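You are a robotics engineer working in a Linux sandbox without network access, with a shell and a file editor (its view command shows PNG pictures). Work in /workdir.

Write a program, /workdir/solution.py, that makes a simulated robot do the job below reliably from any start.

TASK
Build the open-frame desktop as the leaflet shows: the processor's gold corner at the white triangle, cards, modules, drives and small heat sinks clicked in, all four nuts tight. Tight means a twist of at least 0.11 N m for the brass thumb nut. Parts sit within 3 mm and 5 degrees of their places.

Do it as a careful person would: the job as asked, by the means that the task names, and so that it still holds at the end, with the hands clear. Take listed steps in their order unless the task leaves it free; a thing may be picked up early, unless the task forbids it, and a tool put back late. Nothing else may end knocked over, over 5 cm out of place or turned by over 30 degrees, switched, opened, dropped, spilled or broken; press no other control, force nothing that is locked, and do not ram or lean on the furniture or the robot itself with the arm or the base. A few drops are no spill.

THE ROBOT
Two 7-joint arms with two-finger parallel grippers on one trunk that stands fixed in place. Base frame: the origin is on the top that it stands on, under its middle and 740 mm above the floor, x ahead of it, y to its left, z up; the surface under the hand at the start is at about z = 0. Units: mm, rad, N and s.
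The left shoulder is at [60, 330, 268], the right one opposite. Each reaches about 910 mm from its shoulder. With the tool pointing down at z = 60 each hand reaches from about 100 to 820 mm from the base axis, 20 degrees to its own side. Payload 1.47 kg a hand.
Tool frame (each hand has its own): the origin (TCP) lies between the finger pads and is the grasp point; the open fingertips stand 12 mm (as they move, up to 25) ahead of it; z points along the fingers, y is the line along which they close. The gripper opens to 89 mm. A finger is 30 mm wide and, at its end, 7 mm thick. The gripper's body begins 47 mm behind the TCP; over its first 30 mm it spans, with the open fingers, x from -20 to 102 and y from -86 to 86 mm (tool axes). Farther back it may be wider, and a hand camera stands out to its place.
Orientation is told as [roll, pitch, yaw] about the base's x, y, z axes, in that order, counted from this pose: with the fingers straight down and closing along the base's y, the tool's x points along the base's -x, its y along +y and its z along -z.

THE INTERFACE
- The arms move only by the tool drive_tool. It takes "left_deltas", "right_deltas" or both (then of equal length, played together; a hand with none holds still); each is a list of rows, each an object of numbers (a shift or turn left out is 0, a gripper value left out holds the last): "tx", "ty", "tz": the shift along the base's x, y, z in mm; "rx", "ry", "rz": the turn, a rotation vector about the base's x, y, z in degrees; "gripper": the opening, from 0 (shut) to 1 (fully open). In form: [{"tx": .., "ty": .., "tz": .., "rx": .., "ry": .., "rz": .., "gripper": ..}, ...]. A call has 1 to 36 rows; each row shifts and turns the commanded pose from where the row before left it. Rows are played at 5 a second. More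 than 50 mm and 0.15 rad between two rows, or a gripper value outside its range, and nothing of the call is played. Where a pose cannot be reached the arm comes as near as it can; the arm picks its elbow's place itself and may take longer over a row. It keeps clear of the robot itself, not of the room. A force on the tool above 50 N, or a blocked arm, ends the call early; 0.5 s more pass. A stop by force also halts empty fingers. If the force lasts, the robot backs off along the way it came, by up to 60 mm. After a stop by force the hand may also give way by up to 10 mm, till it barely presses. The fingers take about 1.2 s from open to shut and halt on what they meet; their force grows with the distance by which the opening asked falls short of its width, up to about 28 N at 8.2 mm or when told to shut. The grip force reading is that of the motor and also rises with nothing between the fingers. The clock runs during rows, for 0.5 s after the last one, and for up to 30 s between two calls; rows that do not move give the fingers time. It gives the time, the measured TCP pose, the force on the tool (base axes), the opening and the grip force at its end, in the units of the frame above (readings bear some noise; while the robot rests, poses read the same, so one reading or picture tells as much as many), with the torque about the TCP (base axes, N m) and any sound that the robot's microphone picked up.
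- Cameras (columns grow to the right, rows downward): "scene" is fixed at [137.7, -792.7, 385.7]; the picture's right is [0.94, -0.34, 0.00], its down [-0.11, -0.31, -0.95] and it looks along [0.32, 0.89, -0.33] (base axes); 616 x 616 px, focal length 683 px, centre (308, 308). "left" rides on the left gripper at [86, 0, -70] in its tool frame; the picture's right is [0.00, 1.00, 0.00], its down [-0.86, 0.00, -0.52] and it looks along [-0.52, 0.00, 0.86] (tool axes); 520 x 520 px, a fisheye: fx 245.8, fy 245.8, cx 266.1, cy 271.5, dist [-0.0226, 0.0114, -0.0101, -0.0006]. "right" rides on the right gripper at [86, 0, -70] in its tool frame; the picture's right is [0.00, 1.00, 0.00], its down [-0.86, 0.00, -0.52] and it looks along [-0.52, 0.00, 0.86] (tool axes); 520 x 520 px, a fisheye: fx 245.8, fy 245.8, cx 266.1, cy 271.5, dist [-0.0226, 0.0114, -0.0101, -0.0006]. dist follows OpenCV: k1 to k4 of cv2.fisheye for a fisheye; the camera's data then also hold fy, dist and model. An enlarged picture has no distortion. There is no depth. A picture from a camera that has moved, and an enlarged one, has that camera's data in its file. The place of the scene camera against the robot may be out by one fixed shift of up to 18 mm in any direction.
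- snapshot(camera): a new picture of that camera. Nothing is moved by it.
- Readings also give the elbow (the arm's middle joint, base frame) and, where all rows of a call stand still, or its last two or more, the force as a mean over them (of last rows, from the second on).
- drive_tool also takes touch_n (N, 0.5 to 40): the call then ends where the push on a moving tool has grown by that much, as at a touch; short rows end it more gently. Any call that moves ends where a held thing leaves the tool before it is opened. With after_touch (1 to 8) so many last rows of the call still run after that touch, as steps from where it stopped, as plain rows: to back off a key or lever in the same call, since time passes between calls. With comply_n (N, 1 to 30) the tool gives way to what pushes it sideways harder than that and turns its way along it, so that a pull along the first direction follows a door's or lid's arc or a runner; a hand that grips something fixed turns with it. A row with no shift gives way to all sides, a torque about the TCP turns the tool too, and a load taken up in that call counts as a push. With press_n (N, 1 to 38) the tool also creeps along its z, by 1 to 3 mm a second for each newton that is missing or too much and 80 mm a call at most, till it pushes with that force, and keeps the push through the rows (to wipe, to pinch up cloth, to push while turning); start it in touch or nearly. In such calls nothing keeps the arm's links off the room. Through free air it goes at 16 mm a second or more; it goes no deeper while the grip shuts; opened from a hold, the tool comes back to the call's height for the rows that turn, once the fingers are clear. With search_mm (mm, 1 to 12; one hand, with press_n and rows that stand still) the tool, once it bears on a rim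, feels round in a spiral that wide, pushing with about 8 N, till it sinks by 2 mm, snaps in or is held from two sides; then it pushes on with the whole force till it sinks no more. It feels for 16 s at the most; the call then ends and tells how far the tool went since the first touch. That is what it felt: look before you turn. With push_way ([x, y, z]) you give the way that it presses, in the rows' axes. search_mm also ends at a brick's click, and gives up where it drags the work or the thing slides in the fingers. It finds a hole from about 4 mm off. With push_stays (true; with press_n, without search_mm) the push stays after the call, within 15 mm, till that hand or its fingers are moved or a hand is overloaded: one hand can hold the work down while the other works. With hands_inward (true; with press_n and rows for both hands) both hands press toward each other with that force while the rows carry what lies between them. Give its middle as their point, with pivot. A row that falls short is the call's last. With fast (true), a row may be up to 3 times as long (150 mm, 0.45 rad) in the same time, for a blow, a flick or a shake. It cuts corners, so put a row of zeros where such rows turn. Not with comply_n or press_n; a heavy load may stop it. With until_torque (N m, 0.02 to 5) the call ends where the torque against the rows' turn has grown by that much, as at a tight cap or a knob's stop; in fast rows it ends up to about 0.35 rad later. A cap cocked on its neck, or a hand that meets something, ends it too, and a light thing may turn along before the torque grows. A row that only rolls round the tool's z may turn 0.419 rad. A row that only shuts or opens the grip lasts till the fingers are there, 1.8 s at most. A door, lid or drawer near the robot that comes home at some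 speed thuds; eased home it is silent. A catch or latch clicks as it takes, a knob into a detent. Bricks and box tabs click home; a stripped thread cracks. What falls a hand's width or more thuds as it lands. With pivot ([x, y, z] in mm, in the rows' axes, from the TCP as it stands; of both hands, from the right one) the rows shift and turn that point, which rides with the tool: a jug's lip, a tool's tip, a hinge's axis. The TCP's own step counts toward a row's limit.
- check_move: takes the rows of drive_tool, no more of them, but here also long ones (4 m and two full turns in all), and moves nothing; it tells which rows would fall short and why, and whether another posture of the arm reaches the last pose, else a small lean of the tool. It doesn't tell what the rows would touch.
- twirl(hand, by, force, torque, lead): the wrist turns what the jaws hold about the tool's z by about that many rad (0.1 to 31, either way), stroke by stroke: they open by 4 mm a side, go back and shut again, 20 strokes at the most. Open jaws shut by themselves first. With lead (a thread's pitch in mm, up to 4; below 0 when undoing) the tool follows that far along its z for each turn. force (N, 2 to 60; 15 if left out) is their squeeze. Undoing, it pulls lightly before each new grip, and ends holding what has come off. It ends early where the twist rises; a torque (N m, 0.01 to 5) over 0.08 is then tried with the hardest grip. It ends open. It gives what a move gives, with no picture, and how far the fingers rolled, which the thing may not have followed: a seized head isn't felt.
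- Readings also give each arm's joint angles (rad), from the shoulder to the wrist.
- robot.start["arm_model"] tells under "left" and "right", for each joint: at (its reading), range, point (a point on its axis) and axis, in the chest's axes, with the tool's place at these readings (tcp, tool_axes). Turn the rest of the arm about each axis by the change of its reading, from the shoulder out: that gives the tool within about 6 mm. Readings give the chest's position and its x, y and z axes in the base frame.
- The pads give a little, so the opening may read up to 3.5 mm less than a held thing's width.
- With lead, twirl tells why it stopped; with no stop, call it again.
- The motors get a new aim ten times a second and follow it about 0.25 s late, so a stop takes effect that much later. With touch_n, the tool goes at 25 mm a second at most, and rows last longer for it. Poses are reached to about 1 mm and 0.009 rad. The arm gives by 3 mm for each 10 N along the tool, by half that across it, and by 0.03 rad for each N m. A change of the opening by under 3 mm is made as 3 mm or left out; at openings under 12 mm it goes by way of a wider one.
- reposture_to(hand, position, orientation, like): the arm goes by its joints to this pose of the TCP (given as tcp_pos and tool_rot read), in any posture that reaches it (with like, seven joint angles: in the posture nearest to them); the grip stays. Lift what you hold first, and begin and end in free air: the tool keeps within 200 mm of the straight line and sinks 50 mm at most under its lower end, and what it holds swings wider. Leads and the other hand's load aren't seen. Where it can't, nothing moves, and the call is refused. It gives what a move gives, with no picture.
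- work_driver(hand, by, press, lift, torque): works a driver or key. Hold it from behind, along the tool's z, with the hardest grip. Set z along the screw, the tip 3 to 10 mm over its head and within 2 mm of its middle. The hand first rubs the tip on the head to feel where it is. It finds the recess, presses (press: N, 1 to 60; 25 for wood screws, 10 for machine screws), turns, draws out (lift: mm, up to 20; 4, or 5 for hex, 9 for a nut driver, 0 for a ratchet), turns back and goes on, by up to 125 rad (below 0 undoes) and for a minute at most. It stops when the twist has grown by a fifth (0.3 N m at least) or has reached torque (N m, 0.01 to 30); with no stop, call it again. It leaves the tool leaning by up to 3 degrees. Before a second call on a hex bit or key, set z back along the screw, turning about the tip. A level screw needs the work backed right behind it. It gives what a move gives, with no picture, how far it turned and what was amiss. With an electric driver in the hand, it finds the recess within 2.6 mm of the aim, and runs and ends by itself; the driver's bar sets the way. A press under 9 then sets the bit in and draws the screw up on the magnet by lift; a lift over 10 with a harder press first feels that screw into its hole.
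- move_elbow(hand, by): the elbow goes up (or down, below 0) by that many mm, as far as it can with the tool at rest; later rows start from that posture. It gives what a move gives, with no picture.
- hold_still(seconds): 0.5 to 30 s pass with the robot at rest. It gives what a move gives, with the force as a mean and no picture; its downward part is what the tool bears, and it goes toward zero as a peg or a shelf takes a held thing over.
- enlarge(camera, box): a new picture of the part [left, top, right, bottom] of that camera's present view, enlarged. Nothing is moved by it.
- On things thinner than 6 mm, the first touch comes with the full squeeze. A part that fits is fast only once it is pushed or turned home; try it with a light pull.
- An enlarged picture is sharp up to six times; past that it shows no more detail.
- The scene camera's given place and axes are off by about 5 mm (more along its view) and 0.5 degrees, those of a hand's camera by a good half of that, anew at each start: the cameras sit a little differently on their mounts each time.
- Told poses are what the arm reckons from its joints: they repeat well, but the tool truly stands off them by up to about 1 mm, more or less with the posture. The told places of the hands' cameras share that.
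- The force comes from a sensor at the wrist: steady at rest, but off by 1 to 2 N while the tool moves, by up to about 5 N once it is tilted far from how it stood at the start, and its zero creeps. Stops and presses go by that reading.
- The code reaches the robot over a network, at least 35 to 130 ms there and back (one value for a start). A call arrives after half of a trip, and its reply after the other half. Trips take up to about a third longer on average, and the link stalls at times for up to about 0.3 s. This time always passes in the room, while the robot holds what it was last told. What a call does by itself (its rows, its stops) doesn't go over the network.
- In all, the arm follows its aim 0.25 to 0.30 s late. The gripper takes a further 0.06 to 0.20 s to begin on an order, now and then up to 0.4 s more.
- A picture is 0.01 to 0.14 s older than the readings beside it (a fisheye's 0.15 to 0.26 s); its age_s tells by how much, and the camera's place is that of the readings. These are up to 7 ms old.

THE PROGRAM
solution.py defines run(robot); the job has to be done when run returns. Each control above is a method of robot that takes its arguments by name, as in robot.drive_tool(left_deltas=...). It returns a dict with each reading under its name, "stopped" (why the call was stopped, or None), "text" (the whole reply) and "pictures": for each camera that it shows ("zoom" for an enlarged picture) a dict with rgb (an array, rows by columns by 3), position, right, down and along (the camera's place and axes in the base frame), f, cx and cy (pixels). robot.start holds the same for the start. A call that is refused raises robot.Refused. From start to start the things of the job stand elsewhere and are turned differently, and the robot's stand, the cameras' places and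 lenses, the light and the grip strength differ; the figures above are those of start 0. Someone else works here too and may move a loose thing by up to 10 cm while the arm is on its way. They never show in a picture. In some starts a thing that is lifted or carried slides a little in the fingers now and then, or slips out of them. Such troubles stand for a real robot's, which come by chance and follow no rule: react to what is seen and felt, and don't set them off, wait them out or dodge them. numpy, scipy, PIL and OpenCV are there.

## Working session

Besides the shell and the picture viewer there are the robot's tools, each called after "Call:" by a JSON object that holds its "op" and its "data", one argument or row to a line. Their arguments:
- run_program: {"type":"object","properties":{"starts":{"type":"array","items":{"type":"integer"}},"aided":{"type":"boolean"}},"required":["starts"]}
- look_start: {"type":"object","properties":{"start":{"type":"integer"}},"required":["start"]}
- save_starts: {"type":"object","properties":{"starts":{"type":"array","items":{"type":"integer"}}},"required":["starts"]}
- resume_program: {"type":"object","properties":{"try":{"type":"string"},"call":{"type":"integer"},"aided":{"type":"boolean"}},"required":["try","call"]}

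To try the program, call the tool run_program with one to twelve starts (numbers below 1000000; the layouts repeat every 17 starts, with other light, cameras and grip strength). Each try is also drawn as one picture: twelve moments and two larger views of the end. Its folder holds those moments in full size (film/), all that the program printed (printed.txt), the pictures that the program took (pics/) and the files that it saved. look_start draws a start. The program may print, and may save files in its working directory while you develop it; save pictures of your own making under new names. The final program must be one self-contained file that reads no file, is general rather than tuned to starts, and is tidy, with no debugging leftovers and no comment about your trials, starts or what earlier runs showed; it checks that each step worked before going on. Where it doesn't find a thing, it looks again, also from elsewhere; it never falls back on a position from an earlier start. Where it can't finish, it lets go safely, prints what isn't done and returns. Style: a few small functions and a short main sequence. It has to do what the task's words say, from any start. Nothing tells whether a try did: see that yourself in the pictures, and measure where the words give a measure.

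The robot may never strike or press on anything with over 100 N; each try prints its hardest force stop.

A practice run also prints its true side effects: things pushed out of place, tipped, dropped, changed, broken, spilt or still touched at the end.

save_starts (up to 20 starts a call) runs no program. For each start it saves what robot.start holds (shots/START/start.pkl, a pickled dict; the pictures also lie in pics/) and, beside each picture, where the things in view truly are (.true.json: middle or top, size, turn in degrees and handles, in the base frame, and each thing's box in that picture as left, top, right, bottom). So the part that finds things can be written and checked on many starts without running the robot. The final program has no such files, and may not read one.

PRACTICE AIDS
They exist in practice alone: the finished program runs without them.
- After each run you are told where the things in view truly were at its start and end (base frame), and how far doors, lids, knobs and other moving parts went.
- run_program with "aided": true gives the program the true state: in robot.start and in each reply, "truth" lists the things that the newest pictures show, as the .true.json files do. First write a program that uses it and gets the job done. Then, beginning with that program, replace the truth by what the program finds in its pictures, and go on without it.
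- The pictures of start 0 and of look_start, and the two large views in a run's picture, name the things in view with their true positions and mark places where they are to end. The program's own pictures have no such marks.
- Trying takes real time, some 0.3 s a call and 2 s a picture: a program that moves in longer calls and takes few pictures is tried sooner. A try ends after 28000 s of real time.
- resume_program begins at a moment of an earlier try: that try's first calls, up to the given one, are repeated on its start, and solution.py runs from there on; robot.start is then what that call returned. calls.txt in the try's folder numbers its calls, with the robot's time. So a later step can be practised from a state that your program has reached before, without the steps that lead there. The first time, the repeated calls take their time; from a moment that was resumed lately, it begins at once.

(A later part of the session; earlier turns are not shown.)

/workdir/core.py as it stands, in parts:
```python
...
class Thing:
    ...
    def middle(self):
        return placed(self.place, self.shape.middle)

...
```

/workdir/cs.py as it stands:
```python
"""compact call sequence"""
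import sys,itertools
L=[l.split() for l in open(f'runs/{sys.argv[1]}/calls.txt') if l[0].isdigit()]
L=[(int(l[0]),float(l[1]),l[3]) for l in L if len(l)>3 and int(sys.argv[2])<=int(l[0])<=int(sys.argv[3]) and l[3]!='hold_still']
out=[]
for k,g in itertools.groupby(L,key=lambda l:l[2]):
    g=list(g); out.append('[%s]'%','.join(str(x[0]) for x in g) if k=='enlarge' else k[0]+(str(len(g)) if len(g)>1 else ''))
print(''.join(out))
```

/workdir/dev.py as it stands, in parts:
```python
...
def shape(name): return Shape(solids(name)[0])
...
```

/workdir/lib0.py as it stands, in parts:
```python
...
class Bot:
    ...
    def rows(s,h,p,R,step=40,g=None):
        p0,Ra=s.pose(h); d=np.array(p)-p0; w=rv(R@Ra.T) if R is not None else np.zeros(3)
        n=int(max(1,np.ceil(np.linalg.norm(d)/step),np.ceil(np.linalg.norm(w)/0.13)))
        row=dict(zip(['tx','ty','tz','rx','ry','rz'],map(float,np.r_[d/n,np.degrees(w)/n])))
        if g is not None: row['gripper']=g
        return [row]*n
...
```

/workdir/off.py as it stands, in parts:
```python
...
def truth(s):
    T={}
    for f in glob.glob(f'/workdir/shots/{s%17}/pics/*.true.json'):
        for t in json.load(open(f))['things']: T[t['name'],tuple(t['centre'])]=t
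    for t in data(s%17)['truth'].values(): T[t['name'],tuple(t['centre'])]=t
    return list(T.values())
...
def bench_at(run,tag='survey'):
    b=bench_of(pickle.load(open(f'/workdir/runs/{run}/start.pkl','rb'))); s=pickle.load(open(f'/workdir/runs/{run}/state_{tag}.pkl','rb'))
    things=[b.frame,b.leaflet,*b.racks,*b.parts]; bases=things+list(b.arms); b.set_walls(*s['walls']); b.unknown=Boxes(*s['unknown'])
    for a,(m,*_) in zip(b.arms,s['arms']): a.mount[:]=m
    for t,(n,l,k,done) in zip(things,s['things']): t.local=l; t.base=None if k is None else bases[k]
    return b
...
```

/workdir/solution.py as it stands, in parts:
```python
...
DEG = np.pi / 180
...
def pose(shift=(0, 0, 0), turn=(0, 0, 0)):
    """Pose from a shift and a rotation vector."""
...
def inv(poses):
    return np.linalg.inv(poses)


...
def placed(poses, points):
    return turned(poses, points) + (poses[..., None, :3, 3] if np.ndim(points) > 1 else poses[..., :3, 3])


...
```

Call:
{"op": "run_program", "data": {
  "starts": [128,129,130,131,132,133,134,135,136,137,138,139]
}}

```text
start 128: the program ran to its end; ended at 2740 s after 1353 calls; force stops 0; side effects: none; picture: runs/040_start128/film.png
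truly, at the start (base frame, mm): computer frame middle [329.0, 121.0, 40.0], turned -83.0 degrees; processor middle [430.0, -145.0, 20.0], turned -90.0 degrees; processor cooler middle [114.0, -135.0, 13.0], turned 9.0 degrees; cooler fan middle [239.0, -125.0, 8.0], turned -82.0 degrees; network card middle [386.0, 515.0, 19.0], turned -55.0 degrees; graphics card middle [383.0, 450.0, 44.0], turned -88.0 degrees; memory stick middle [387.0, 402.0, 26.0], turned -87.0 degrees; memory stick middle [389.0, 359.0, 26.0], turned -87.0 degrees; teal disk drive middle [515.0, -277.0, 61.0], turned -90.0 degrees; orange disk drive middle [470.0, -277.0, 61.0], turned -90.0 degrees; purple disk drive middle [425.0, -277.0, 61.0], turned -90.0 degrees; power module middle [589.0, -184.0, 7.0], turned 4.0 degrees; flash module middle [505.0, -155.0, 30.0], turned -90.0 degrees; coin cell middle [504.0, -110.0, 18.0], turned -90.0 degrees; chipset heat sink middle [251.0, -304.0, 7.0], turned -73.0 degrees; regulator heat sink middle [316.0, -333.0, 8.0], turned 78.0 degrees
truly, at the end (base frame, mm): computer frame middle [329.0, 121.0, 40.0], turned -83.0 degrees; processor middle [354.0, 127.0, 28.0], turned -83.0 degrees; processor cooler middle [354.0, 127.0, 43.0], turned 97.0 degrees; cooler fan middle [353.0, 126.0, 64.0], turned 7.0 degrees; network card middle [371.0, 283.0, 60.0], turned -83.0 degrees; graphics card middle [358.0, 237.0, 60.0], turned -83.0 degrees; memory stick middle [346.0, 190.0, 42.0], turned -83.0 degrees; memory stick middle [361.0, 64.0, 42.0], turned -83.0 degrees; teal disk drive middle [360.0, -7.0, 71.0], turned -83.0 degrees; orange disk drive middle [315.0, -13.0, 71.0], turned -83.0 degrees; purple disk drive middle [405.0,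 -2.0, 71.0], turned -83.0 degrees; power module middle [248.0, 55.0, 45.0], turned -83.0 degrees; flash module middle [232.0, 188.0, 46.0], turned -82.0 degrees; coin cell middle [224.0, 251.0, 34.0], turned -83.0 degrees; chipset heat sink middle [241.0, 114.0, 29.0], turned 7.0 degrees; regulator heat sink middle [408.0, 134.0, 33.0], turned 97.0 degrees
power module: the power module slipped out of the fingers
The desktop is built.

start 129: the program ran to its end; ended at 2551 s after 1262 calls; force stops 0; side effects: none; picture: runs/040_start129/film.png
truly, at the start (base frame, mm): computer frame middle [299.0, 92.0, 40.0], turned -3.0 degrees; processor middle [426.0, -243.0, 20.0], turned -87.0 degrees; processor cooler middle [338.0, -158.0, 13.0], turned -78.0 degrees; cooler fan middle [470.0, -129.0, 8.0], turned -90.0 degrees; network card middle [427.0, 446.0, 44.0], turned -90.0 degrees; graphics card middle [412.0, 399.0, 44.0], turned -90.0 degrees; memory stick middle [413.0, 351.0, 26.0], turned -90.0 degrees; memory stick middle [413.0, 307.0, 26.0], turned -90.0 degrees; teal disk drive middle [518.0, -370.0, 61.0], turned -87.0 degrees; orange disk drive middle [473.0, -373.0, 61.0], turned -87.0 degrees; purple disk drive middle [428.0, -375.0, 61.0], turned -87.0 degrees; power module middle [499.0, -294.0, 29.0], turned -87.0 degrees; flash module middle [501.0, -249.0, 30.0], turned -87.0 degrees; coin cell middle [498.0, -204.0, 18.0], turned -87.0 degrees; chipset heat sink middle [186.0, -388.0, 7.0], turned -4.0 degrees; regulator heat sink middle [309.0, -335.0, 11.0], turned -63.0 degrees
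truly, at the end (base frame, mm): computer frame middle [298.0, 91.0, 40.0], turned -3.0 degrees; processor middle [297.0, 117.0, 28.0], turned -3.0 degrees; processor cooler middle [296.0, 116.0, 43.0], turned -3.0 degrees; cooler fan middle [296.0, 116.0, 64.0], turned -3.0 degrees; network card middle [146.0, 161.0, 60.0], turned -3.0 degrees; graphics card middle [188.0, 141.0, 60.0], turned -3.0 degrees; memory stick middle [233.0, 120.0, 42.0], turned 177.0 degrees; memory stick middle [359.0, 113.0, 42.0], turned 177.0 degrees; teal disk drive middle [430.0, 99.0, 71.0], turned -3.0 degrees; orange disk drive middle [427.0, 54.0, 71.0], turned -3.0 degrees; purple disk drive middle [432.0, 144.0, 71.0], turned -3.0 degrees; power module middle [349.0, 0.0, 45.0], turned -3.0 degrees; flash module middle [215.0, 8.0, 46.0], turned -4.0 degrees; coin cell middle [151.0, 11.0, 34.0], turned -3.0 degrees; chipset heat sink middle [289.0, 4.0, 29.0], turned -93.0 degrees; regulator heat sink middle [299.0, 171.0, 33.0], turned -3.0 degrees
chipset heat sink: the fingers missed the chipset heat sink
network card: the network card is out of reach
network card: the network card is out of reach
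The desktop is built.

start 130: the program ran to its end; ended at 2636 s after 1164 calls; force stops 0; side effects: none; picture: runs/040_start130/film.png
truly, at the start (base frame, mm): computer frame middle [304.0, 192.0, 40.0], turned -87.0 degrees; processor middle [462.0, -116.0, 20.0], turned -111.0 degrees; processor cooler middle [96.0, -193.0, 13.0], turned 101.0 degrees; cooler fan middle [288.0, -96.0, 8.0], turned -54.0 degrees; network card middle [354.0, 571.0, 13.0], turned 22.0 degrees; graphics card middle [260.0, 520.0, 44.0], turned -95.0 degrees; memory stick middle [258.0, 473.0, 26.0], turned -95.0 degrees; memory stick middle [254.0, 429.0, 26.0], turned -95.0 degrees; teal disk drive middle [495.0, -270.0, 61.0], turned -111.0 degrees; orange disk drive middle [453.0, -254.0, 61.0], turned -111.0 degrees; purple disk drive middle [411.0, -237.0, 61.0], turned -111.0 degrees; power module middle [508.0, -192.0, 29.0], turned -111.0 degrees; flash module middle [529.0, -152.0, 30.0], turned -111.0 degrees; chipset heat sink middle [136.0, -268.0, 7.0], turned -62.0 degrees; regulator heat sink middle [323.0, -267.0, 11.0], turned -71.0 degrees; brass thumb nut middle [167.0, -76.0, 6.0], turned -91.0 degrees
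truly, at the end (base frame, mm): computer frame middle [304.0, 192.0, 40.0], turned -87.0 degrees; processor middle [329.0, 196.0, 28.0], turned -87.0 degrees; processor cooler middle [328.0, 196.0, 43.0], turned 92.0 degrees; cooler fan middle [329.0, 196.0, 64.0], turned 2.0 degrees; network card middle [358.0, 351.0, 60.0], turned -87.0 degrees; graphics card middle [342.0, 306.0, 60.0], turned -87.0 degrees; memory stick middle [326.0, 259.0, 42.0], turned -87.0 degrees; memory stick middle [331.0, 133.0, 42.0], turned -87.0 degrees; teal disk drive middle [325.0, 62.0, 71.0], turned -87.0 degrees; orange disk drive middle [280.0, 60.0, 71.0], turned -87.0 degrees; purple disk drive middle [370.0, 64.0, 71.0], turned -88.0 degrees; power module middle [218.0, 132.0, 45.0], turned -88.0 degrees; flash module middle [212.0, 266.0, 46.0], turned -89.0 degrees; chipset heat sink middle [216.0, 192.0, 29.0], turned -88.0 degrees; regulator heat sink middle [383.0, 199.0, 33.0], turned 93.0 degrees; brass thumb nut middle [355.0, 172.0, 77.0], turned -103.0 degrees
The desktop is built.

start 131: the program ran to its end; ended at 2635 s after 1236 calls; force stops 0; side effects: none; picture: runs/040_start131/film.png
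truly, at the start (base frame, mm): computer frame middle [292.0, 115.0, 40.0], turned 10.0 degrees; processor middle [437.0, -163.0, 20.0], turned -94.0 degrees; processor cooler middle [598.0, -244.0, 13.0], turned 3.0 degrees; cooler fan middle [293.0, -227.0, 8.0], turned 85.0 degrees; network card middle [527.0, 491.0, 8.0], turned -72.0 degrees; graphics card middle [252.0, 418.0, 44.0], turned -97.0 degrees; memory stick middle [248.0, 371.0, 26.0], turned -97.0 degrees; memory stick middle [243.0, 327.0, 26.0], turned -97.0 degrees; teal disk drive middle [513.0, -300.0, 61.0], turned -94.0 degrees; orange disk drive middle [468.0, -297.0, 61.0], turned -94.0 degrees; purple disk drive middle [424.0, -295.0, 61.0], turned -94.0 degrees; power module middle [503.0, -222.0, 29.0], turned -94.0 degrees; flash module middle [511.0, -178.0, 30.0], turned -94.0 degrees; coin cell middle [513.0, -133.0, 18.0], turned -94.0 degrees; chipset heat sink middle [146.0, -277.0, 7.0], turned -148.0 degrees; regulator heat sink middle [364.0, -256.0, 11.0], turned -74.0 degrees
truly, at the end (base frame, mm): computer frame middle [292.0, 116.0, 40.0], turned 10.0 degrees; processor middle [285.0, 139.0, 28.0], turned 10.0 degrees; processor cooler middle [285.0, 139.0, 43.0], turned 9.0 degrees; cooler fan middle [285.0, 139.0, 64.0], turned 100.0 degrees; network card middle [128.0, 150.0, 60.0], turned 10.0 degrees; graphics card middle [174.0, 139.0, 60.0], turned 10.0 degrees; memory stick middle [223.0, 129.0, 42.0], turned -170.0 degrees; memory stick middle [347.0, 150.0, 42.0], turned 10.0 degrees; teal disk drive middle [418.0, 153.0, 71.0], turned -170.0 degrees; orange disk drive middle [426.0, 108.0, 71.0], turned -170.0 degrees; purple disk drive middle [411.0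, 197.0, 71.0], turned 10.0 degrees; power module middle [362.0, 38.0, 45.0], turned -170.0 degrees; flash module middle [230.0, 16.0, 46.0], turned -170.0 degrees; coin cell middle [167.0, 5.0, 34.0], turned -170.0 degrees; chipset heat sink middle [303.0, 28.0, 29.0], turned 99.0 degrees; regulator heat sink middle [275.0, 194.0, 33.0], turned 10.0 degrees
The desktop is built.

start 132: the program ran to its end; ended at 4543 s after 2155 calls; force stops 0; side effects: none; picture: runs/040_start132/film.png
truly, at the start (base frame, mm): computer frame middle [310.0, 138.0, 40.0], turned 86.0 degrees; processor middle [451.0, -178.0, 20.0], turned -78.0 degrees; processor cooler middle [176.0, -115.0, 13.0], turned 41.0 degrees; cooler fan middle [330.0, -200.0, 8.0], turned -96.0 degrees; network card middle [394.0, 555.0, 11.0], turned 90.0 degrees; graphics card middle [344.0, 457.0, 44.0], turned -90.0 degrees; memory stick middle [345.0, 409.0, 26.0], turned -90.0 degrees; memory stick middle [345.0, 365.0, 26.0], turned -90.0 degrees; teal disk drive middle [561.0, -290.0, 61.0], turned -78.0 degrees; orange disk drive middle [517.0, -299.0, 61.0], turned -78.0 degrees; purple disk drive middle [473.0, -308.0, 61.0], turned -78.0 degrees; power module middle [579.0, -197.0, 9.0], turned 12.0 degrees; flash module middle [526.0, -173.0, 30.0], turned -78.0 degrees; coin cell middle [516.0, -129.0, 18.0], turned -78.0 degrees; chipset heat sink middle [151.0, -294.0, 7.0], turned -36.0 degrees; regulator heat sink middle [216.0, -319.0, 8.0], turned 96.0 degrees
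truly, at the end (base frame, mm): computer frame middle [309.0, 138.0, 40.0], turned 86.0 degrees; processor middle [284.0, 137.0, 28.0], turned 86.0 degrees; processor cooler middle [284.0, 137.0, 43.0], turned 85.0 degrees; cooler fan middle [284.0, 137.0, 64.0], turned -4.0 degrees; network card middle [237.0, -13.0, 60.0], turned 86.0 degrees; graphics card middle [258.0, 29.0, 60.0], turned 86.0 degrees; memory stick middle [280.0, 74.0, 42.0], turned -94.0 degrees; memory stick middle [288.0, 200.0, 42.0], turned -94.0 degrees; teal disk drive middle [303.0, 270.0, 71.0], turned -94.0 degrees; orange disk drive middle [348.0, 267.0, 71.0], turned 86.0 degrees; purple disk drive middle [258.0, 273.0, 71.0], turned -94.0 degrees; power module middle [400.0, 187.0, 46.0], turned -94.0 degrees; flash module middle [392.0, 54.0, 46.0], turned -94.0 degrees; coin cell middle [387.0, -9.0, 34.0], turned -94.0 degrees; chipset heat sink middle [397.0, 128.0, 29.0], turned -94.0 degrees; regulator heat sink middle [229.0, 141.0, 33.0], turned -94.0 degrees
processor: the processor slipped out of the fingers
processor: the processor slipped out of the fingers
chipset heat sink: the fingers missed the chipset heat sink
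processor cooler: the fingers missed the processor cooler
processor cooler: the processor cooler does not go in
processor cooler: the processor cooler is not home
processor cooler: the processor cooler is not home
processor cooler: the processor cooler is not home
processor cooler: the processor cooler is not home
processor cooler: the processor cooler is not home
processor cooler: the processor cooler is not home
cooler fan: the cooler fan is not home
cooler fan: the cooler fan is not home
cooler fan: the cooler fan is not home
thumb nut: the thumb nut slipped out of the fingers
thumb nut: the fingers missed the thumb nut
power module: the power module slipped out of the fingers
The desktop is built.

start 133: the program ran to its end; ended at 2680 s after 1237 calls; force stops 0; side effects: none; picture: runs/040_start133/film.png
truly, at the start (base frame, mm): computer frame middle [338.0, 96.0, 40.0], turned -91.0 degrees; processor middle [380.0, -195.0, 20.0], turned -90.0 degrees; processor cooler middle [107.0, 20.0, 13.0], turned -168.0 degrees; cooler fan middle [157.0, -201.0, 8.0], turned -57.0 degrees; network card middle [367.0, 457.0, 12.0], turned 1.0 degrees; graphics card middle [274.0, 408.0, 44.0], turned -89.0 degrees; memory stick middle [277.0, 361.0, 26.0], turned -89.0 degrees; memory stick middle [278.0, 317.0, 26.0], turned -89.0 degrees; teal disk drive middle [465.0, -327.0, 61.0], turned -90.0 degrees; orange disk drive middle [420.0, -327.0, 61.0], turned -90.0 degrees; purple disk drive middle [375.0, -327.0, 61.0], turned -90.0 degrees; power module middle [540.0, -201.0, 7.0], turned 141.0 degrees; flash module middle [455.0, -205.0, 30.0], turned -90.0 degrees; coin cell middle [454.0, -160.0, 18.0], turned -90.0 degrees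; chipset heat sink middle [191.0, -323.0, 7.0], turned -119.0 degrees; regulator heat sink middle [287.0, -362.0, 8.0], turned -59.0 degrees
truly, at the end (base frame, mm): computer frame middle [338.0, 96.0, 40.0], turned -91.0 degrees; processor middle [363.0, 98.0, 28.0], turned -91.0 degrees; processor cooler middle [363.0, 98.0, 43.0], turned -91.0 degrees; cooler fan middle [363.0, 99.0, 64.0], turned -2.0 degrees; network card middle [401.0, 251.0, 60.0], turned -91.0 degrees; graphics card middle [383.0, 207.0, 60.0], turned -91.0 degrees; memory stick middle [364.0, 162.0, 42.0], turned -91.0 degrees; memory stick middle [362.0, 36.0, 42.0], turned -91.0 degrees; teal disk drive middle [351.0, -35.0, 71.0], turned 89.0 degrees; orange disk drive middle [306.0, -35.0, 71.0], turned -91.0 degrees; purple disk drive middle [396.0, -36.0, 71.0], turned 89.0 degrees; power module middle [249.0, 41.0, 46.0], turned 89.0 degrees; flash module middle [251.0, 175.0, 46.0], turned -91.0 degrees; coin cell middle [251.0, 239.0, 34.0], turned -91.0 degrees; chipset heat sink middle [250.0, 101.0, 29.0], turned 179.0 degrees; regulator heat sink middle [418.0, 98.0, 33.0], turned -91.0 degrees
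cooler fan: the cooler fan is not home
The desktop is built.

start 134: the program ran to its end; ended at 2959 s after 1384 calls; force stops 0; side effects: none; picture: runs/040_start134/film.png
truly, at the start (base frame, mm): computer frame middle [370.0, 135.0, 40.0], turned -88.0 degrees; processor middle [483.0, -163.0, 20.0], turned -95.0 degrees; processor cooler middle [317.0, -106.0, 13.0], turned 41.0 degrees; cooler fan middle [171.0, -306.0, 8.0], turned -108.0 degrees; network card middle [398.0, 512.0, 40.0], turned 178.0 degrees; graphics card middle [463.0, 464.0, 11.0], turned -5.0 degrees; memory stick middle [337.0, 413.0, 26.0], turned -95.0 degrees; memory stick middle [333.0, 369.0, 26.0], turned -95.0 degrees; teal disk drive middle [556.0, -302.0, 61.0], turned -95.0 degrees; orange disk drive middle [511.0, -298.0, 61.0], turned -95.0 degrees; purple disk drive middle [466.0, -294.0, 61.0], turned -95.0 degrees; power module middle [548.0, -224.0, 29.0], turned -95.0 degrees; flash module middle [557.0, -180.0, 30.0], turned -95.0 degrees; chipset heat sink middle [276.0, -308.0, 7.0], turned 75.0 degrees; regulator heat sink middle [354.0, -294.0, 8.0], turned -61.0 degrees; brass thumb nut middle [183.0, -81.0, 6.0], turned -112.0 degrees
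truly, at the end (base frame, mm): computer frame middle [370.0, 134.0, 40.0], turned -88.0 degrees; processor middle [395.0, 138.0, 28.0], turned -88.0 degrees; processor cooler middle [394.0, 138.0, 43.0], turned 91.0 degrees; cooler fan middle [395.0, 137.0, 64.0], turned -88.0 degrees; network card middle [427.0, 292.0, 60.0], turned -88.0 degrees; graphics card middle [410.0, 247.0, 60.0], turned -88.0 degrees; memory stick middle [393.0, 201.0, 42.0], turned -88.0 degrees; memory stick middle [396.0, 75.0, 42.0], turned -88.0 degrees; teal disk drive middle [388.0, 4.0, 71.0], turned -89.0 degrees; orange disk drive middle [343.0, 3.0, 71.0], turned 92.0 degrees; purple disk drive middle [433.0, 5.0, 71.0], turned 92.0 degrees; power module middle [283.0, 76.0, 45.0], turned -89.0 degrees; flash module middle [279.0, 210.0, 46.0], turned -88.0 degrees; chipset heat sink middle [282.0, 136.0, 29.0], turned -178.0 degrees; regulator heat sink middle [449.0, 140.0, 33.0], turned -88.0 degrees; brass thumb nut middle [420.0, 114.0, 77.0], turned -111.0 degrees
processor cooler: the fingers missed the processor cooler
processor cooler: the processor cooler does not go in
processor cooler: the processor cooler does not go in
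processor cooler: the processor cooler does not go in
cooler fan: the cooler fan does not go in
The desktop is built.

start 135: the program ran to its end; ended at 2744 s after 1362 calls; force stops 0; side effects: none; picture: runs/040_start135/film.png
truly, at the start (base frame, mm): computer frame middle [386.0, 144.0, 40.0], turned -90.0 degrees; processor middle [445.0, -160.0, 20.0], turned -92.0 degrees; processor cooler middle [313.0, -99.0, 13.0], turned 176.0 degrees; cooler fan middle [317.0, -205.0, 8.0], turned -65.0 degrees; network card middle [362.0, 547.0, 8.0], turned -57.0 degrees; graphics card middle [526.0, 479.0, 8.0], turned -117.0 degrees; memory stick middle [345.0, 409.0, 26.0], turned -90.0 degrees; memory stick middle [345.0, 365.0, 26.0], turned -90.0 degrees; teal disk drive middle [525.0, -295.0, 61.0], turned -92.0 degrees; orange disk drive middle [480.0, -293.0, 61.0], turned -92.0 degrees; purple disk drive middle [435.0, -292.0, 61.0], turned -92.0 degrees; power module middle [513.0, -218.0, 29.0], turned -92.0 degrees; flash module middle [519.0, -173.0, 30.0], turned -92.0 degrees; chipset heat sink middle [213.0, -175.0, 7.0], turned -137.0 degrees; regulator heat sink middle [271.0, -341.0, 8.0], turned 124.0 degrees; brass thumb nut middle [90.0, 8.0, 6.0], turned 3.0 degrees
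truly, at the end (base frame, mm): computer frame middle [386.0, 144.0, 40.0], turned -90.0 degrees; processor middle [412.0, 146.0, 28.0], turned -90.0 degrees; processor cooler middle [412.0, 147.0, 43.0], turned -90.0 degrees; cooler fan middle [412.0, 146.0, 64.0], turned 0.0 degrees; network card middle [448.0, 300.0, 60.0], turned -90.0 degrees; graphics card middle [430.0, 256.0, 60.0], turned -90.0 degrees; memory stick middle [411.0, 210.0, 42.0], turned -90.0 degrees; memory stick middle [412.0, 84.0, 42.0], turned -90.0 degrees; teal disk drive middle [402.0, 13.0, 71.0], turned -90.0 degrees; orange disk drive middle [357.0, 12.0, 71.0], turned -90.0 degrees; purple disk drive middle [447.0, 13.0, 71.0], turned 90.0 degrees; power module middle [298.0, 87.0, 45.0], turned -90.0 degrees; flash module middle [298.0, 221.0, 46.0], turned -90.0 degrees; chipset heat sink middle [298.0, 147.0, 29.0], turned -90.0 degrees; regulator heat sink middle [466.0, 147.0, 33.0], turned 90.0 degrees; brass thumb nut middle [387.0, 122.0, 77.0], turned 1.0 degrees
cooler fan: the cooler fan slipped out of the fingers
coin cell: the coin cell slipped out of the fingers
network card: the network card is no longer where it was
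network card: the fingers missed the network card
network card: the network card is no longer where it was
The desktop is built.

start 136: the program ran to its end; ended at 2752 s after 1269 calls; force stops 0; side effects: none; picture: runs/040_start136/film.png
truly, at the start (base frame, mm): computer frame middle [381.0, 117.0, 40.0], turned -89.0 degrees; processor middle [445.0, -188.0, 20.0], turned -96.0 degrees; processor cooler middle [129.0, 39.0, 13.0], turned -136.0 degrees; cooler fan middle [125.0, -197.0, 8.0], turned -49.0 degrees; network card middle [368.0, 556.0, 11.0], turned 95.0 degrees; graphics card middle [344.0, 457.0, 44.0], turned -90.0 degrees; memory stick middle [345.0, 409.0, 26.0], turned -90.0 degrees; memory stick middle [345.0, 365.0, 26.0], turned -90.0 degrees; teal disk drive middle [516.0, -328.0, 61.0], turned -96.0 degrees; orange disk drive middle [471.0, -323.0, 61.0], turned -96.0 degrees; purple disk drive middle [427.0, -319.0, 61.0], turned -96.0 degrees; power module middle [561.0, -247.0, 11.0], turned -26.0 degrees; flash module middle [519.0, -206.0, 30.0], turned -96.0 degrees; chipset heat sink middle [302.0, -256.0, 7.0], turned -180.0 degrees; regulator heat sink middle [346.0, -323.0, 8.0], turned -111.0 degrees; brass thumb nut middle [352.0, -106.0, 6.0], turned 155.0 degrees
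truly, at the end (base frame, mm): computer frame middle [380.0, 117.0, 40.0], turned -89.0 degrees; processor middle [405.0, 120.0, 28.0], turned -89.0 degrees; processor cooler middle [406.0, 120.0, 43.0], turned -89.0 degrees; cooler fan middle [405.0, 120.0, 64.0], turned -89.0 degrees; network card middle [439.0, 274.0, 60.0], turned -89.0 degrees; graphics card middle [422.0, 230.0, 60.0], turned -89.0 degrees; memory stick middle [404.0, 183.0, 42.0], turned -89.0 degrees; memory stick middle [406.0, 57.0, 42.0], turned -89.0 degrees; teal disk drive middle [397.0, -14.0, 71.0], turned -89.0 degrees; orange disk drive middle [352.0, -14.0, 71.0], turned -89.0 degrees; purple disk drive middle [442.0, -13.0, 71.0], turned -89.0 degrees; power module middle [294.0, 61.0, 46.0], turned 91.0 degrees; flash module middle [291.0, 194.0, 46.0], turned -89.0 degrees; chipset heat sink middle [292.0, 120.0, 29.0], turned -89.0 degrees; regulator heat sink middle [460.0, 121.0, 33.0], turned 91.0 degrees; brass thumb nut middle [380.0, 145.0, 77.0], turned 108.0 degrees
teal disk drive: the teal disk drive does not go in
The desktop is built.

start 137: the program ran to its end; ended at 2836 s after 1411 calls; force stops 0; side effects: none; picture: runs/040_start137/film.png
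truly, at the start (base frame, mm): computer frame middle [380.0, 247.0, 40.0], turned -90.0 degrees; processor middle [441.0, -79.0, 20.0], turned -87.0 degrees; processor cooler middle [247.0, -5.0, 13.0], turned 91.0 degrees; cooler fan middle [91.0, -208.0, 8.0], turned 38.0 degrees; network card middle [381.0, 667.0, 8.0], turned 173.0 degrees; graphics card middle [478.0, 550.0, 8.0], turned 98.0 degrees; memory stick middle [345.0, 509.0, 26.0], turned -90.0 degrees; memory stick middle [345.0, 465.0, 26.0], turned -90.0 degrees; teal disk drive middle [534.0, -206.0, 61.0], turned -87.0 degrees; orange disk drive middle [489.0, -209.0, 61.0], turned -87.0 degrees; purple disk drive middle [444.0, -211.0, 61.0], turned -87.0 degrees; power module middle [515.0, -130.0, 29.0], turned -87.0 degrees; flash module middle [517.0, -85.0, 30.0], turned -87.0 degrees; coin cell middle [513.0, -40.0, 18.0], turned -87.0 degrees; chipset heat sink middle [285.0, -138.0, 7.0], turned -155.0 degrees; regulator heat sink middle [234.0, -248.0, 8.0], turned 177.0 degrees
truly, at the end (base frame, mm): computer frame middle [380.0, 247.0, 40.0], turned -90.0 degrees; processor middle [405.0, 250.0, 28.0], turned -90.0 degrees; processor cooler middle [405.0, 250.0, 43.0], turned 89.0 degrees; cooler fan middle [405.0, 250.0, 64.0], turned -90.0 degrees; network card middle [441.0, 403.0, 60.0], turned -90.0 degrees; graphics card middle [423.0, 359.0, 60.0], turned -90.0 degrees; memory stick middle [405.0, 313.0, 42.0], turned -90.0 degrees; memory stick middle [405.0, 187.0, 42.0], turned -90.0 degrees; teal disk drive middle [395.0, 116.0, 71.0], turned -90.0 degrees; orange disk drive middle [350.0, 116.0, 71.0], turned -90.0 degrees; purple disk drive middle [440.0,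 116.0, 71.0], turned -90.0 degrees; power module middle [291.0, 191.0, 46.0], turned -90.0 degrees; flash module middle [292.0, 325.0, 46.0], turned -89.0 degrees; coin cell middle [292.0, 389.0, 34.0], turned -90.0 degrees; chipset heat sink middle [292.0, 251.0, 29.0], turned 90.0 degrees; regulator heat sink middle [460.0, 250.0, 33.0], turned 90.0 degrees
chipset heat sink: the fingers missed the chipset heat sink
power module: the power module is not home
The desktop is built.

start 138: the program ran to its end; ended at 3079 s after 1478 calls; force stops 0; side effects: none; picture: runs/040_start138/film.png
truly, at the start (base frame, mm): computer frame middle [375.0, 140.0, 40.0], turned -90.0 degrees; processor middle [449.0, -175.0, 20.0], turned -84.0 degrees; processor cooler middle [323.0, -92.0, 13.0], turned 160.0 degrees; cooler fan middle [309.0, -223.0, 8.0], turned -89.0 degrees; network card middle [256.0, 507.0, 44.0], turned -101.0 degrees; graphics card middle [352.0, 459.0, 11.0], turned 16.0 degrees; memory stick middle [224.0, 417.0, 26.0], turned -101.0 degrees; memory stick middle [216.0, 373.0, 26.0], turned -101.0 degrees; teal disk drive middle [548.0, -297.0, 61.0], turned -84.0 degrees; orange disk drive middle [503.0, -302.0, 61.0], turned -84.0 degrees; purple disk drive middle [459.0, -307.0, 61.0], turned -84.0 degrees; power module middle [525.0, -222.0, 29.0], turned -84.0 degrees; flash module middle [525.0, -177.0, 30.0], turned -84.0 degrees; coin cell middle [519.0, -132.0, 18.0], turned -84.0 degrees; chipset heat sink middle [117.0, -242.0, 7.0], turned -120.0 degrees; regulator heat sink middle [367.0, -346.0, 8.0], turned 148.0 degrees
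truly, at the end (base frame, mm): computer frame middle [373.0, 138.0, 40.0], turned -91.0 degrees; processor middle [398.0, 141.0, 28.0], turned -91.0 degrees; processor cooler middle [397.0, 141.0, 43.0], turned -91.0 degrees; cooler fan middle [397.0, 141.0, 64.0], turned -1.0 degrees; network card middle [436.0, 294.0, 60.0], turned -91.0 degrees; graphics card middle [417.0, 250.0, 60.0], turned -91.0 degrees; memory stick middle [398.0, 204.0, 42.0], turned -91.0 degrees; memory stick middle [397.0, 78.0, 42.0], turned -91.0 degrees; teal disk drive middle [387.0, 7.0, 71.0], turned -90.0 degrees; orange disk drive middle [342.0, 7.0, 71.0], turned -90.0 degrees; purple disk drive middle [432.0, 7.0, 71.0], turned -91.0 degrees; power module middle [284.0, 83.0, 45.0], turned -91.0 degrees; flash module middle [286.0, 217.0, 46.0], turned 88.0 degrees; coin cell middle [286.0, 281.0, 34.0], turned -90.0 degrees; chipset heat sink middle [285.0, 143.0, 29.0], turned 180.0 degrees; regulator heat sink middle [453.0, 140.0, 33.0], turned 90.0 degrees
chipset heat sink: there is no free way for the right arm
flash module: the flash module is not home
network card: the network card is out of reach
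network card: the network card is out of reach
network card: the network card is out of reach
network card: the network card is out of reach
network card: the network card is out of reach
network card: the network card is out of reach
network card: the network card is out of reach
The desktop is built.

start 139: the program ran to its end; ended at 2522 s after 1200 calls; force stops 0; side effects: none; picture: runs/040_start139/film.png
truly, at the start (base frame, mm): computer frame middle [380.0, 85.0, 40.0], turned -89.0 degrees; processor middle [448.0, -238.0, 20.0], turned -78.0 degrees; processor cooler middle [298.0, -209.0, 13.0], turned 8.0 degrees; cooler fan middle [112.0, 38.0, 8.0], turned -106.0 degrees; network card middle [439.0, 491.0, 12.0], turned 1.0 degrees; graphics card middle [343.0, 407.0, 44.0], turned -90.0 degrees; memory stick middle [345.0, 359.0, 26.0], turned -90.0 degrees; memory stick middle [345.0, 315.0, 26.0], turned -90.0 degrees; teal disk drive middle [558.0, -350.0, 61.0], turned -78.0 degrees; orange disk drive middle [513.0, -360.0, 61.0], turned -78.0 degrees; purple disk drive middle [469.0, -369.0, 61.0], turned -78.0 degrees; power module middle [527.0, -278.0, 29.0], turned -78.0 degrees; flash module middle [523.0, -233.0, 30.0], turned -78.0 degrees; coin cell middle [513.0, -189.0, 18.0], turned -78.0 degrees; chipset heat sink middle [179.0, -300.0, 7.0], turned -160.0 degrees; regulator heat sink middle [349.0, -314.0, 8.0], turned -82.0 degrees
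truly, at the end (base frame, mm): computer frame middle [379.0, 85.0, 40.0], turned -89.0 degrees; processor middle [405.0, 89.0, 28.0], turned -89.0 degrees; processor cooler middle [404.0, 89.0, 43.0], turned 91.0 degrees; cooler fan middle [405.0, 88.0, 64.0], turned -89.0 degrees; network card middle [438.0, 242.0, 60.0], turned -89.0 degrees; graphics card middle [421.0, 198.0, 60.0], turned -89.0 degrees; memory stick middle [403.0, 152.0, 42.0], turned -89.0 degrees; memory stick middle [405.0, 26.0, 42.0], turned -89.0 degrees; teal disk drive middle [397.0, -45.0, 71.0], turned 91.0 degrees; orange disk drive middle [352.0, -46.0, 71.0], turned 91.0 degrees; purple disk drive middle [442.0, -45.0, 71.0], turned 91.0 degrees; power module middle [292.0, 27.0, 46.0], turned -89.0 degrees; flash module middle [290.0, 162.0, 46.0], turned -89.0 degrees; coin cell middle [289.0, 226.0, 34.0], turned -89.0 degrees; chipset heat sink middle [291.0, 88.0, 29.0], turned -179.0 degrees; regulator heat sink middle [459.0, 90.0, 33.0], turned -89.0 degrees
regulator heat sink: the regulator heat sink does not go in
The desktop is built.
```

```bash
cd /workdir; cmp solution.py runs/040_start135/solution.py && echo "solution.py is the tested one"; cat > t67.py <<'E'
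from off import *
END={
128:"329,121,-83|processor 354,127,28,-83|cooler 354,127,43,97|fan 353,126,64,7|network 371,283,60,-83|graphics 358,237,60,-83|memory 346,190,42,-83|memory 361,64,42,-83|teal 360,-7,71,-83|orange 315,-13,71,-83|purple 405,-2,71,-83|power 248,55,45,-83|flash 232,188,46,-82|coin 224,251,34,-83|chipset 241,114,29,7|regulator 408,134,33,97",
129:"298,91,-3|processor 297,117,28,-3|cooler 296,116,43,-3|fan 296,116,64,-3|network 146,161,60,-3|graphics 188,141,60,-3|memory 233,120,42,177|memory 359,113,42,177|teal 430,99,71,-3|orange 427,54,71,-3|purple 432,144,71,-3|power 349,0,45,-3|flash 215,8,46,-4|coin 151,11,34,-3|chipset 289,4,29,-93|regulator 299,171,33,-3",
130:"304,192,-87|processor 329,196,28,-87|cooler 328,196,43,92|fan 329,196,64,2|network 358,351,60,-87|graphics 342,306,60,-87|memory 326,259,42,-87|memory 331,133,42,-87|teal 325,62,71,-87|orange 280,60,71,-87|purple 370,64,71,-88|power 218,132,45,-88|flash 212,266,46,-89|chipset 216,192,29,-88|regulator 383,199,33,93|nut 355,172,77,0",
131:"292,116,10|processor 285,139,28,10|cooler 285,139,43,9|fan 285,139,64,100|network 128,150,60,10|graphics 174,139,60,10|memory 223,129,42,-170|memory 347,150,42,10|teal 418,153,71,-170|orange 426,108,71,-170|purple 411,197,71,10|power 362,38,45,-170|flash 230,16,46,-170|coin 167,5,34,-170|chipset 303,28,29,99|regulator 275,194,33,10",
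132:"309,138,86|processor 284,137,28,86|cooler 284,137,43,85|fan 284,137,64,-4|network 237,-13,60,86|graphics 258,29,60,86|memory 280,74,42,-94|memory 288,200,42,-94|teal 303,270,71,-94|orange 348,267,71,86|purple 258,273,71,-94|power 400,187,46,-94|flash 392,54,46,-94|coin 387,-9,34,-94|chipset 397,128,29,-94|regulator 229,141,33,-94",
133:"338,96,-91|processor 363,98,28,-91|cooler 363,98,43,-91|fan 363,99,64,-2|network 401,251,60,-91|graphics 383,207,60,-91|memory 364,162,42,-91|memory 362,36,42,-91|teal 351,-35,71,89|orange 306,-35,71,-91|purple 396,-36,71,89|power 249,41,46,89|flash 251,175,46,-91|coin 251,239,34,-91|chipset 250,101,29,179|regulator 418,98,33,-91",
134:"370,134,-88|processor 395,138,28,-88|cooler 394,138,43,91|fan 395,137,64,-88|network 427,292,60,-88|graphics 410,247,60,-88|memory 393,201,42,-88|memory 396,75,42,-88|teal 388,4,71,-89|orange 343,3,71,92|purple 433,5,71,92|power 283,76,45,-89|flash 279,210,46,-88|chipset 282,136,29,-178|regulator 449,140,33,-88|nut 420,114,77,0",
135:"386,144,-90|processor 412,146,28,-90|cooler 412,147,43,-90|fan 412,146,64,0|network 448,300,60,-90|graphics 430,256,60,-90|memory 411,210,42,-90|memory 412,84,42,-90|teal 402,13,71,-90|orange 357,12,71,-90|purple 447,13,71,90|power 298,87,45,-90|flash 298,221,46,-90|chipset 298,147,29,-90|regulator 466,147,33,90|nut 387,122,77,0",
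136:"380,117,-89|processor 405,120,28,-89|cooler 406,120,43,-89|fan 405,120,64,-89|network 439,274,60,-89|graphics 422,230,60,-89|memory 404,183,42,-89|memory 406,57,42,-89|teal 397,-14,71,-89|orange 352,-14,71,-89|purple 442,-13,71,-89|power 294,61,46,91|flash 291,194,46,-89|chipset 292,120,29,-89|regulator 460,121,33,91|nut 380,145,77,0",
137:"380,247,-90|processor 405,250,28,-90|cooler 405,250,43,89|fan 405,250,64,-90|network 441,403,60,-90|graphics 423,359,60,-90|memory 405,313,42,-90|memory 405,187,42,-90|teal 395,116,71,-90|orange 350,116,71,-90|purple 440,116,71,-90|power 291,191,46,-90|flash 292,325,46,-89|coin 292,389,34,-90|chipset 292,251,29,90|regulator 460,250,33,90",
138:"373,138,-91|processor 398,141,28,-91|cooler 397,141,43,-91|fan 397,141,64,-1|network 436,294,60,-91|graphics 417,250,60,-91|memory 398,204,42,-91|memory 397,78,42,-91|teal 387,7,71,-90|orange 342,7,71,-90|purple 432,7,71,-91|power 284,83,45,-91|flash 286,217,46,88|coin 286,281,34,-90|chipset 285,143,29,180|regulator 453,140,33,90",
139:"379,85,-89|processor 405,89,28,-89|cooler 404,89,43,91|fan 405,88,64,-89|network 438,242,60,-89|graphics 421,198,60,-89|memory 403,152,42,-89|memory 405,26,42,-89|teal 397,-45,71,91|orange 352,-46,71,91|purple 442,-45,71,91|power 292,27,46,-89|flash 290,162,46,-89|coin 289,226,34,-89|chipset 291,88,29,-179|regulator 459,90,33,-89"}
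B=bench_at('039_start117'); L={}; rows=[]
for s,t in END.items():
    f,*ps=t.split('|'); x,y,a=map(float,f.split(',')); F=pose(np.array([x,y,0.]),a*DEG*Z)
    for p in ps:
        n,v=p.split(); v=np.array(list(map(float,v.split(',')))); loc=placed(inv(F),v[:3])
        key=n+('+' if loc[0]>0 else '-')*(n=='memory'); sym={'processor':360,'network':360,'graphics':360,'fan':90,'chipset':90}.get(n,180)
        rows.append((s,key,loc,0 if n=='nut' else (v[3]-a+sym/2)%sym-sym/2)); L.setdefault(key,[]).append(loc)
for k,v in L.items():
    if k!='nut':
        seats=[placed(p.seat,p.shape.middle) for p in B.parts if k.strip('+-') in p.name.split() and (k!='processor' or p.name==k) and (k!='cooler' or p.name!='cooler fan')]
        m=np.median(v,0); print(k,m.round(1),'model seat',min(seats,key=lambda q:np.linalg.norm(q-m)).round(1))
for s in END:
    r=[(round(float(np.linalg.norm(l-np.median(L[k],0))),1),k) for ss,k,l,a in rows if ss==s and k!='nut']
    print(s,'worst shift',max(r),'worst turn',max(abs(a) for ss,k,l,a in rows if ss==s))
E
python3 t67.py; python3 cs.py 040_start135 800 1362; ls runs/040_start135/film
```

```text
solution.py is the tested one
processor [-2.8 25.1 28. ] model seat [-3.  25.  27.4]
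cooler [-3.  24.9 43. ] model seat [-3. 25. 43.]
fan [-2.7 25.  64. ] model seat [-3.  25.  63.6]
network [-155.9   61.7   60. ] model seat [-155.8   66.2   60. ]
graphics [-112.1   43.6   60. ] model seat [-111.8   48.2   60. ]
memory- [-66.1  25.1  42. ] model seat [-66.  25.  42.]
memory+ [60. 25. 42.] model seat [60. 25. 42.]
teal [130.9  15.1  71. ] model seat [131.  15.  71.]
orange [130.9 -30.1  71. ] model seat [131. -30.  71.]
purple [131.1  60.1  71. ] model seat [131.  60.  71.]
power [ 55.7 -88.1  45. ] model seat [ 56.  -88.   44.9]
flash [-78.4 -88.   46. ] model seat [-78. -88.  46.]
coin [-141.9  -88.    34. ] model seat [-142.  -88.   34.]
chipset [ -4.2 -88.   29. ] model seat [ -4. -88.  29.]
regulator [-3.2 80.  33. ] model seat [-3. 80. 33.]
128 worst shift (0.9, 'fan') worst turn 1.0
129 worst shift (0.9, 'processor') worst turn 1.0
130 worst shift (1.2, 'memory+') worst turn 2.0
131 worst shift (1.2, 'processor') worst turn 1.0
132 worst shift (1.3, 'power') worst turn 1.0
133 worst shift (1.5, 'network') worst turn 1.0
134 worst shift (1.7, 'teal') worst turn 1.0
135 worst shift (1.6, 'orange') worst turn 0.0
136 worst shift (1.9, 'power') worst turn 0.0
137 worst shift (1.4, 'power') worst turn 1.0
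138 worst shift (1.8, 'network') worst turn 1.0
139 worst shift (1.3, 'power') worst turn 0.0
r2[803,805]d[808,810]d11r[825]r[828]dr[832]d5[839]r2[843,845]d[848,850]d8r2[863]r[866]rdr3[873]d4r4[883]r[886]r[889]rdr3[896]d5r3[906]d[909]d7r2[921]r[924]dr3[930]d5[937]r3[942,944]d[947,949]d10r[963]r[966]rdr3[973]d5[980]r3[985,987]d[990,992]d6r[1002]r[1005]dr[1009]d5[1016]r4[1022,1024]r2[1028]dr2[1033,1035]r6[1043,1045]r[1048]dr2[1053]d5[1060]r3[1065]dr[1069]r6d3r3[1083]r[1086]r[1089]dr[1093]d5[1100]r2[1104]dr2[1109]d5[1116]r4[1122,1124]d[1127,1129]d14r[1147]r[1150]dr2[1155]d5[1162]r4[1168]dr[1172]d5[1179]r8[1189,1191]d[1194,1196]d25r[1225]d13r[1241]r2[1245]dr3[1251]d5[1258]r2[1262,1264]d[1267,1269]d11r2[1285]r[1288]dr[1292]d5[1299]r2[1303,1305]d[1308,1310]d9r[1323]r[1326]dr[1330]d5[1337]r3[1342,1344]d[1347,1349]d11r
00_0s.png
01_52s.png
02_117s.png
03_235s.png
04_371s.png
05_578s.png
06_889s.png
07_1115s.png
08_1380s.png
09_1723s.png
10_2231s.png
11_2744s.png
```

```bash
cd /workdir; python3 - <<'E'
from off import *
B=bench_at('039_start117')
for k,name in ((14,'network card'),(15,'graphics card')):
    p=B.parts[k]; t=[t for t in truth(14 if k==15 else 5) if t['name']==name][0]
    print(name,'model size',(p.shape.high-p.shape.low).round(1),'y range',p.shape.low[1].round(1),p.shape.high[1].round(1),'true size',t.get('size'),'true middle in start 124 holder:',t['centre'])
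# the same offset in the holders, where nothing has touched them
B=bench_at('032_start99'); p=B.parts[15]; print('holder, model middle',p.middle.round(1),[t['centre'] for t in truth(99) if t['name']=='graphics card'][:1])
E
S=300 python3 pv.py 040_start135 863 1005 6
```

```text
network card model size [ 17.9 122.5  72. ] y range -30.0 92.5 true size [18.0, 113.0, 72.0] true middle in start 124 holder: [470.0, 630.0, 44.0]
graphics card model size [ 17.9 158.5  72. ] y range -66.0 92.5 true size [18.0, 149.0, 72.0] true middle in start 124 holder: [274.0, 408.0, 44.0]
holder, model middle [280.  407.1  43.9] [[274.0, 408.0, 44.0]]
27
```

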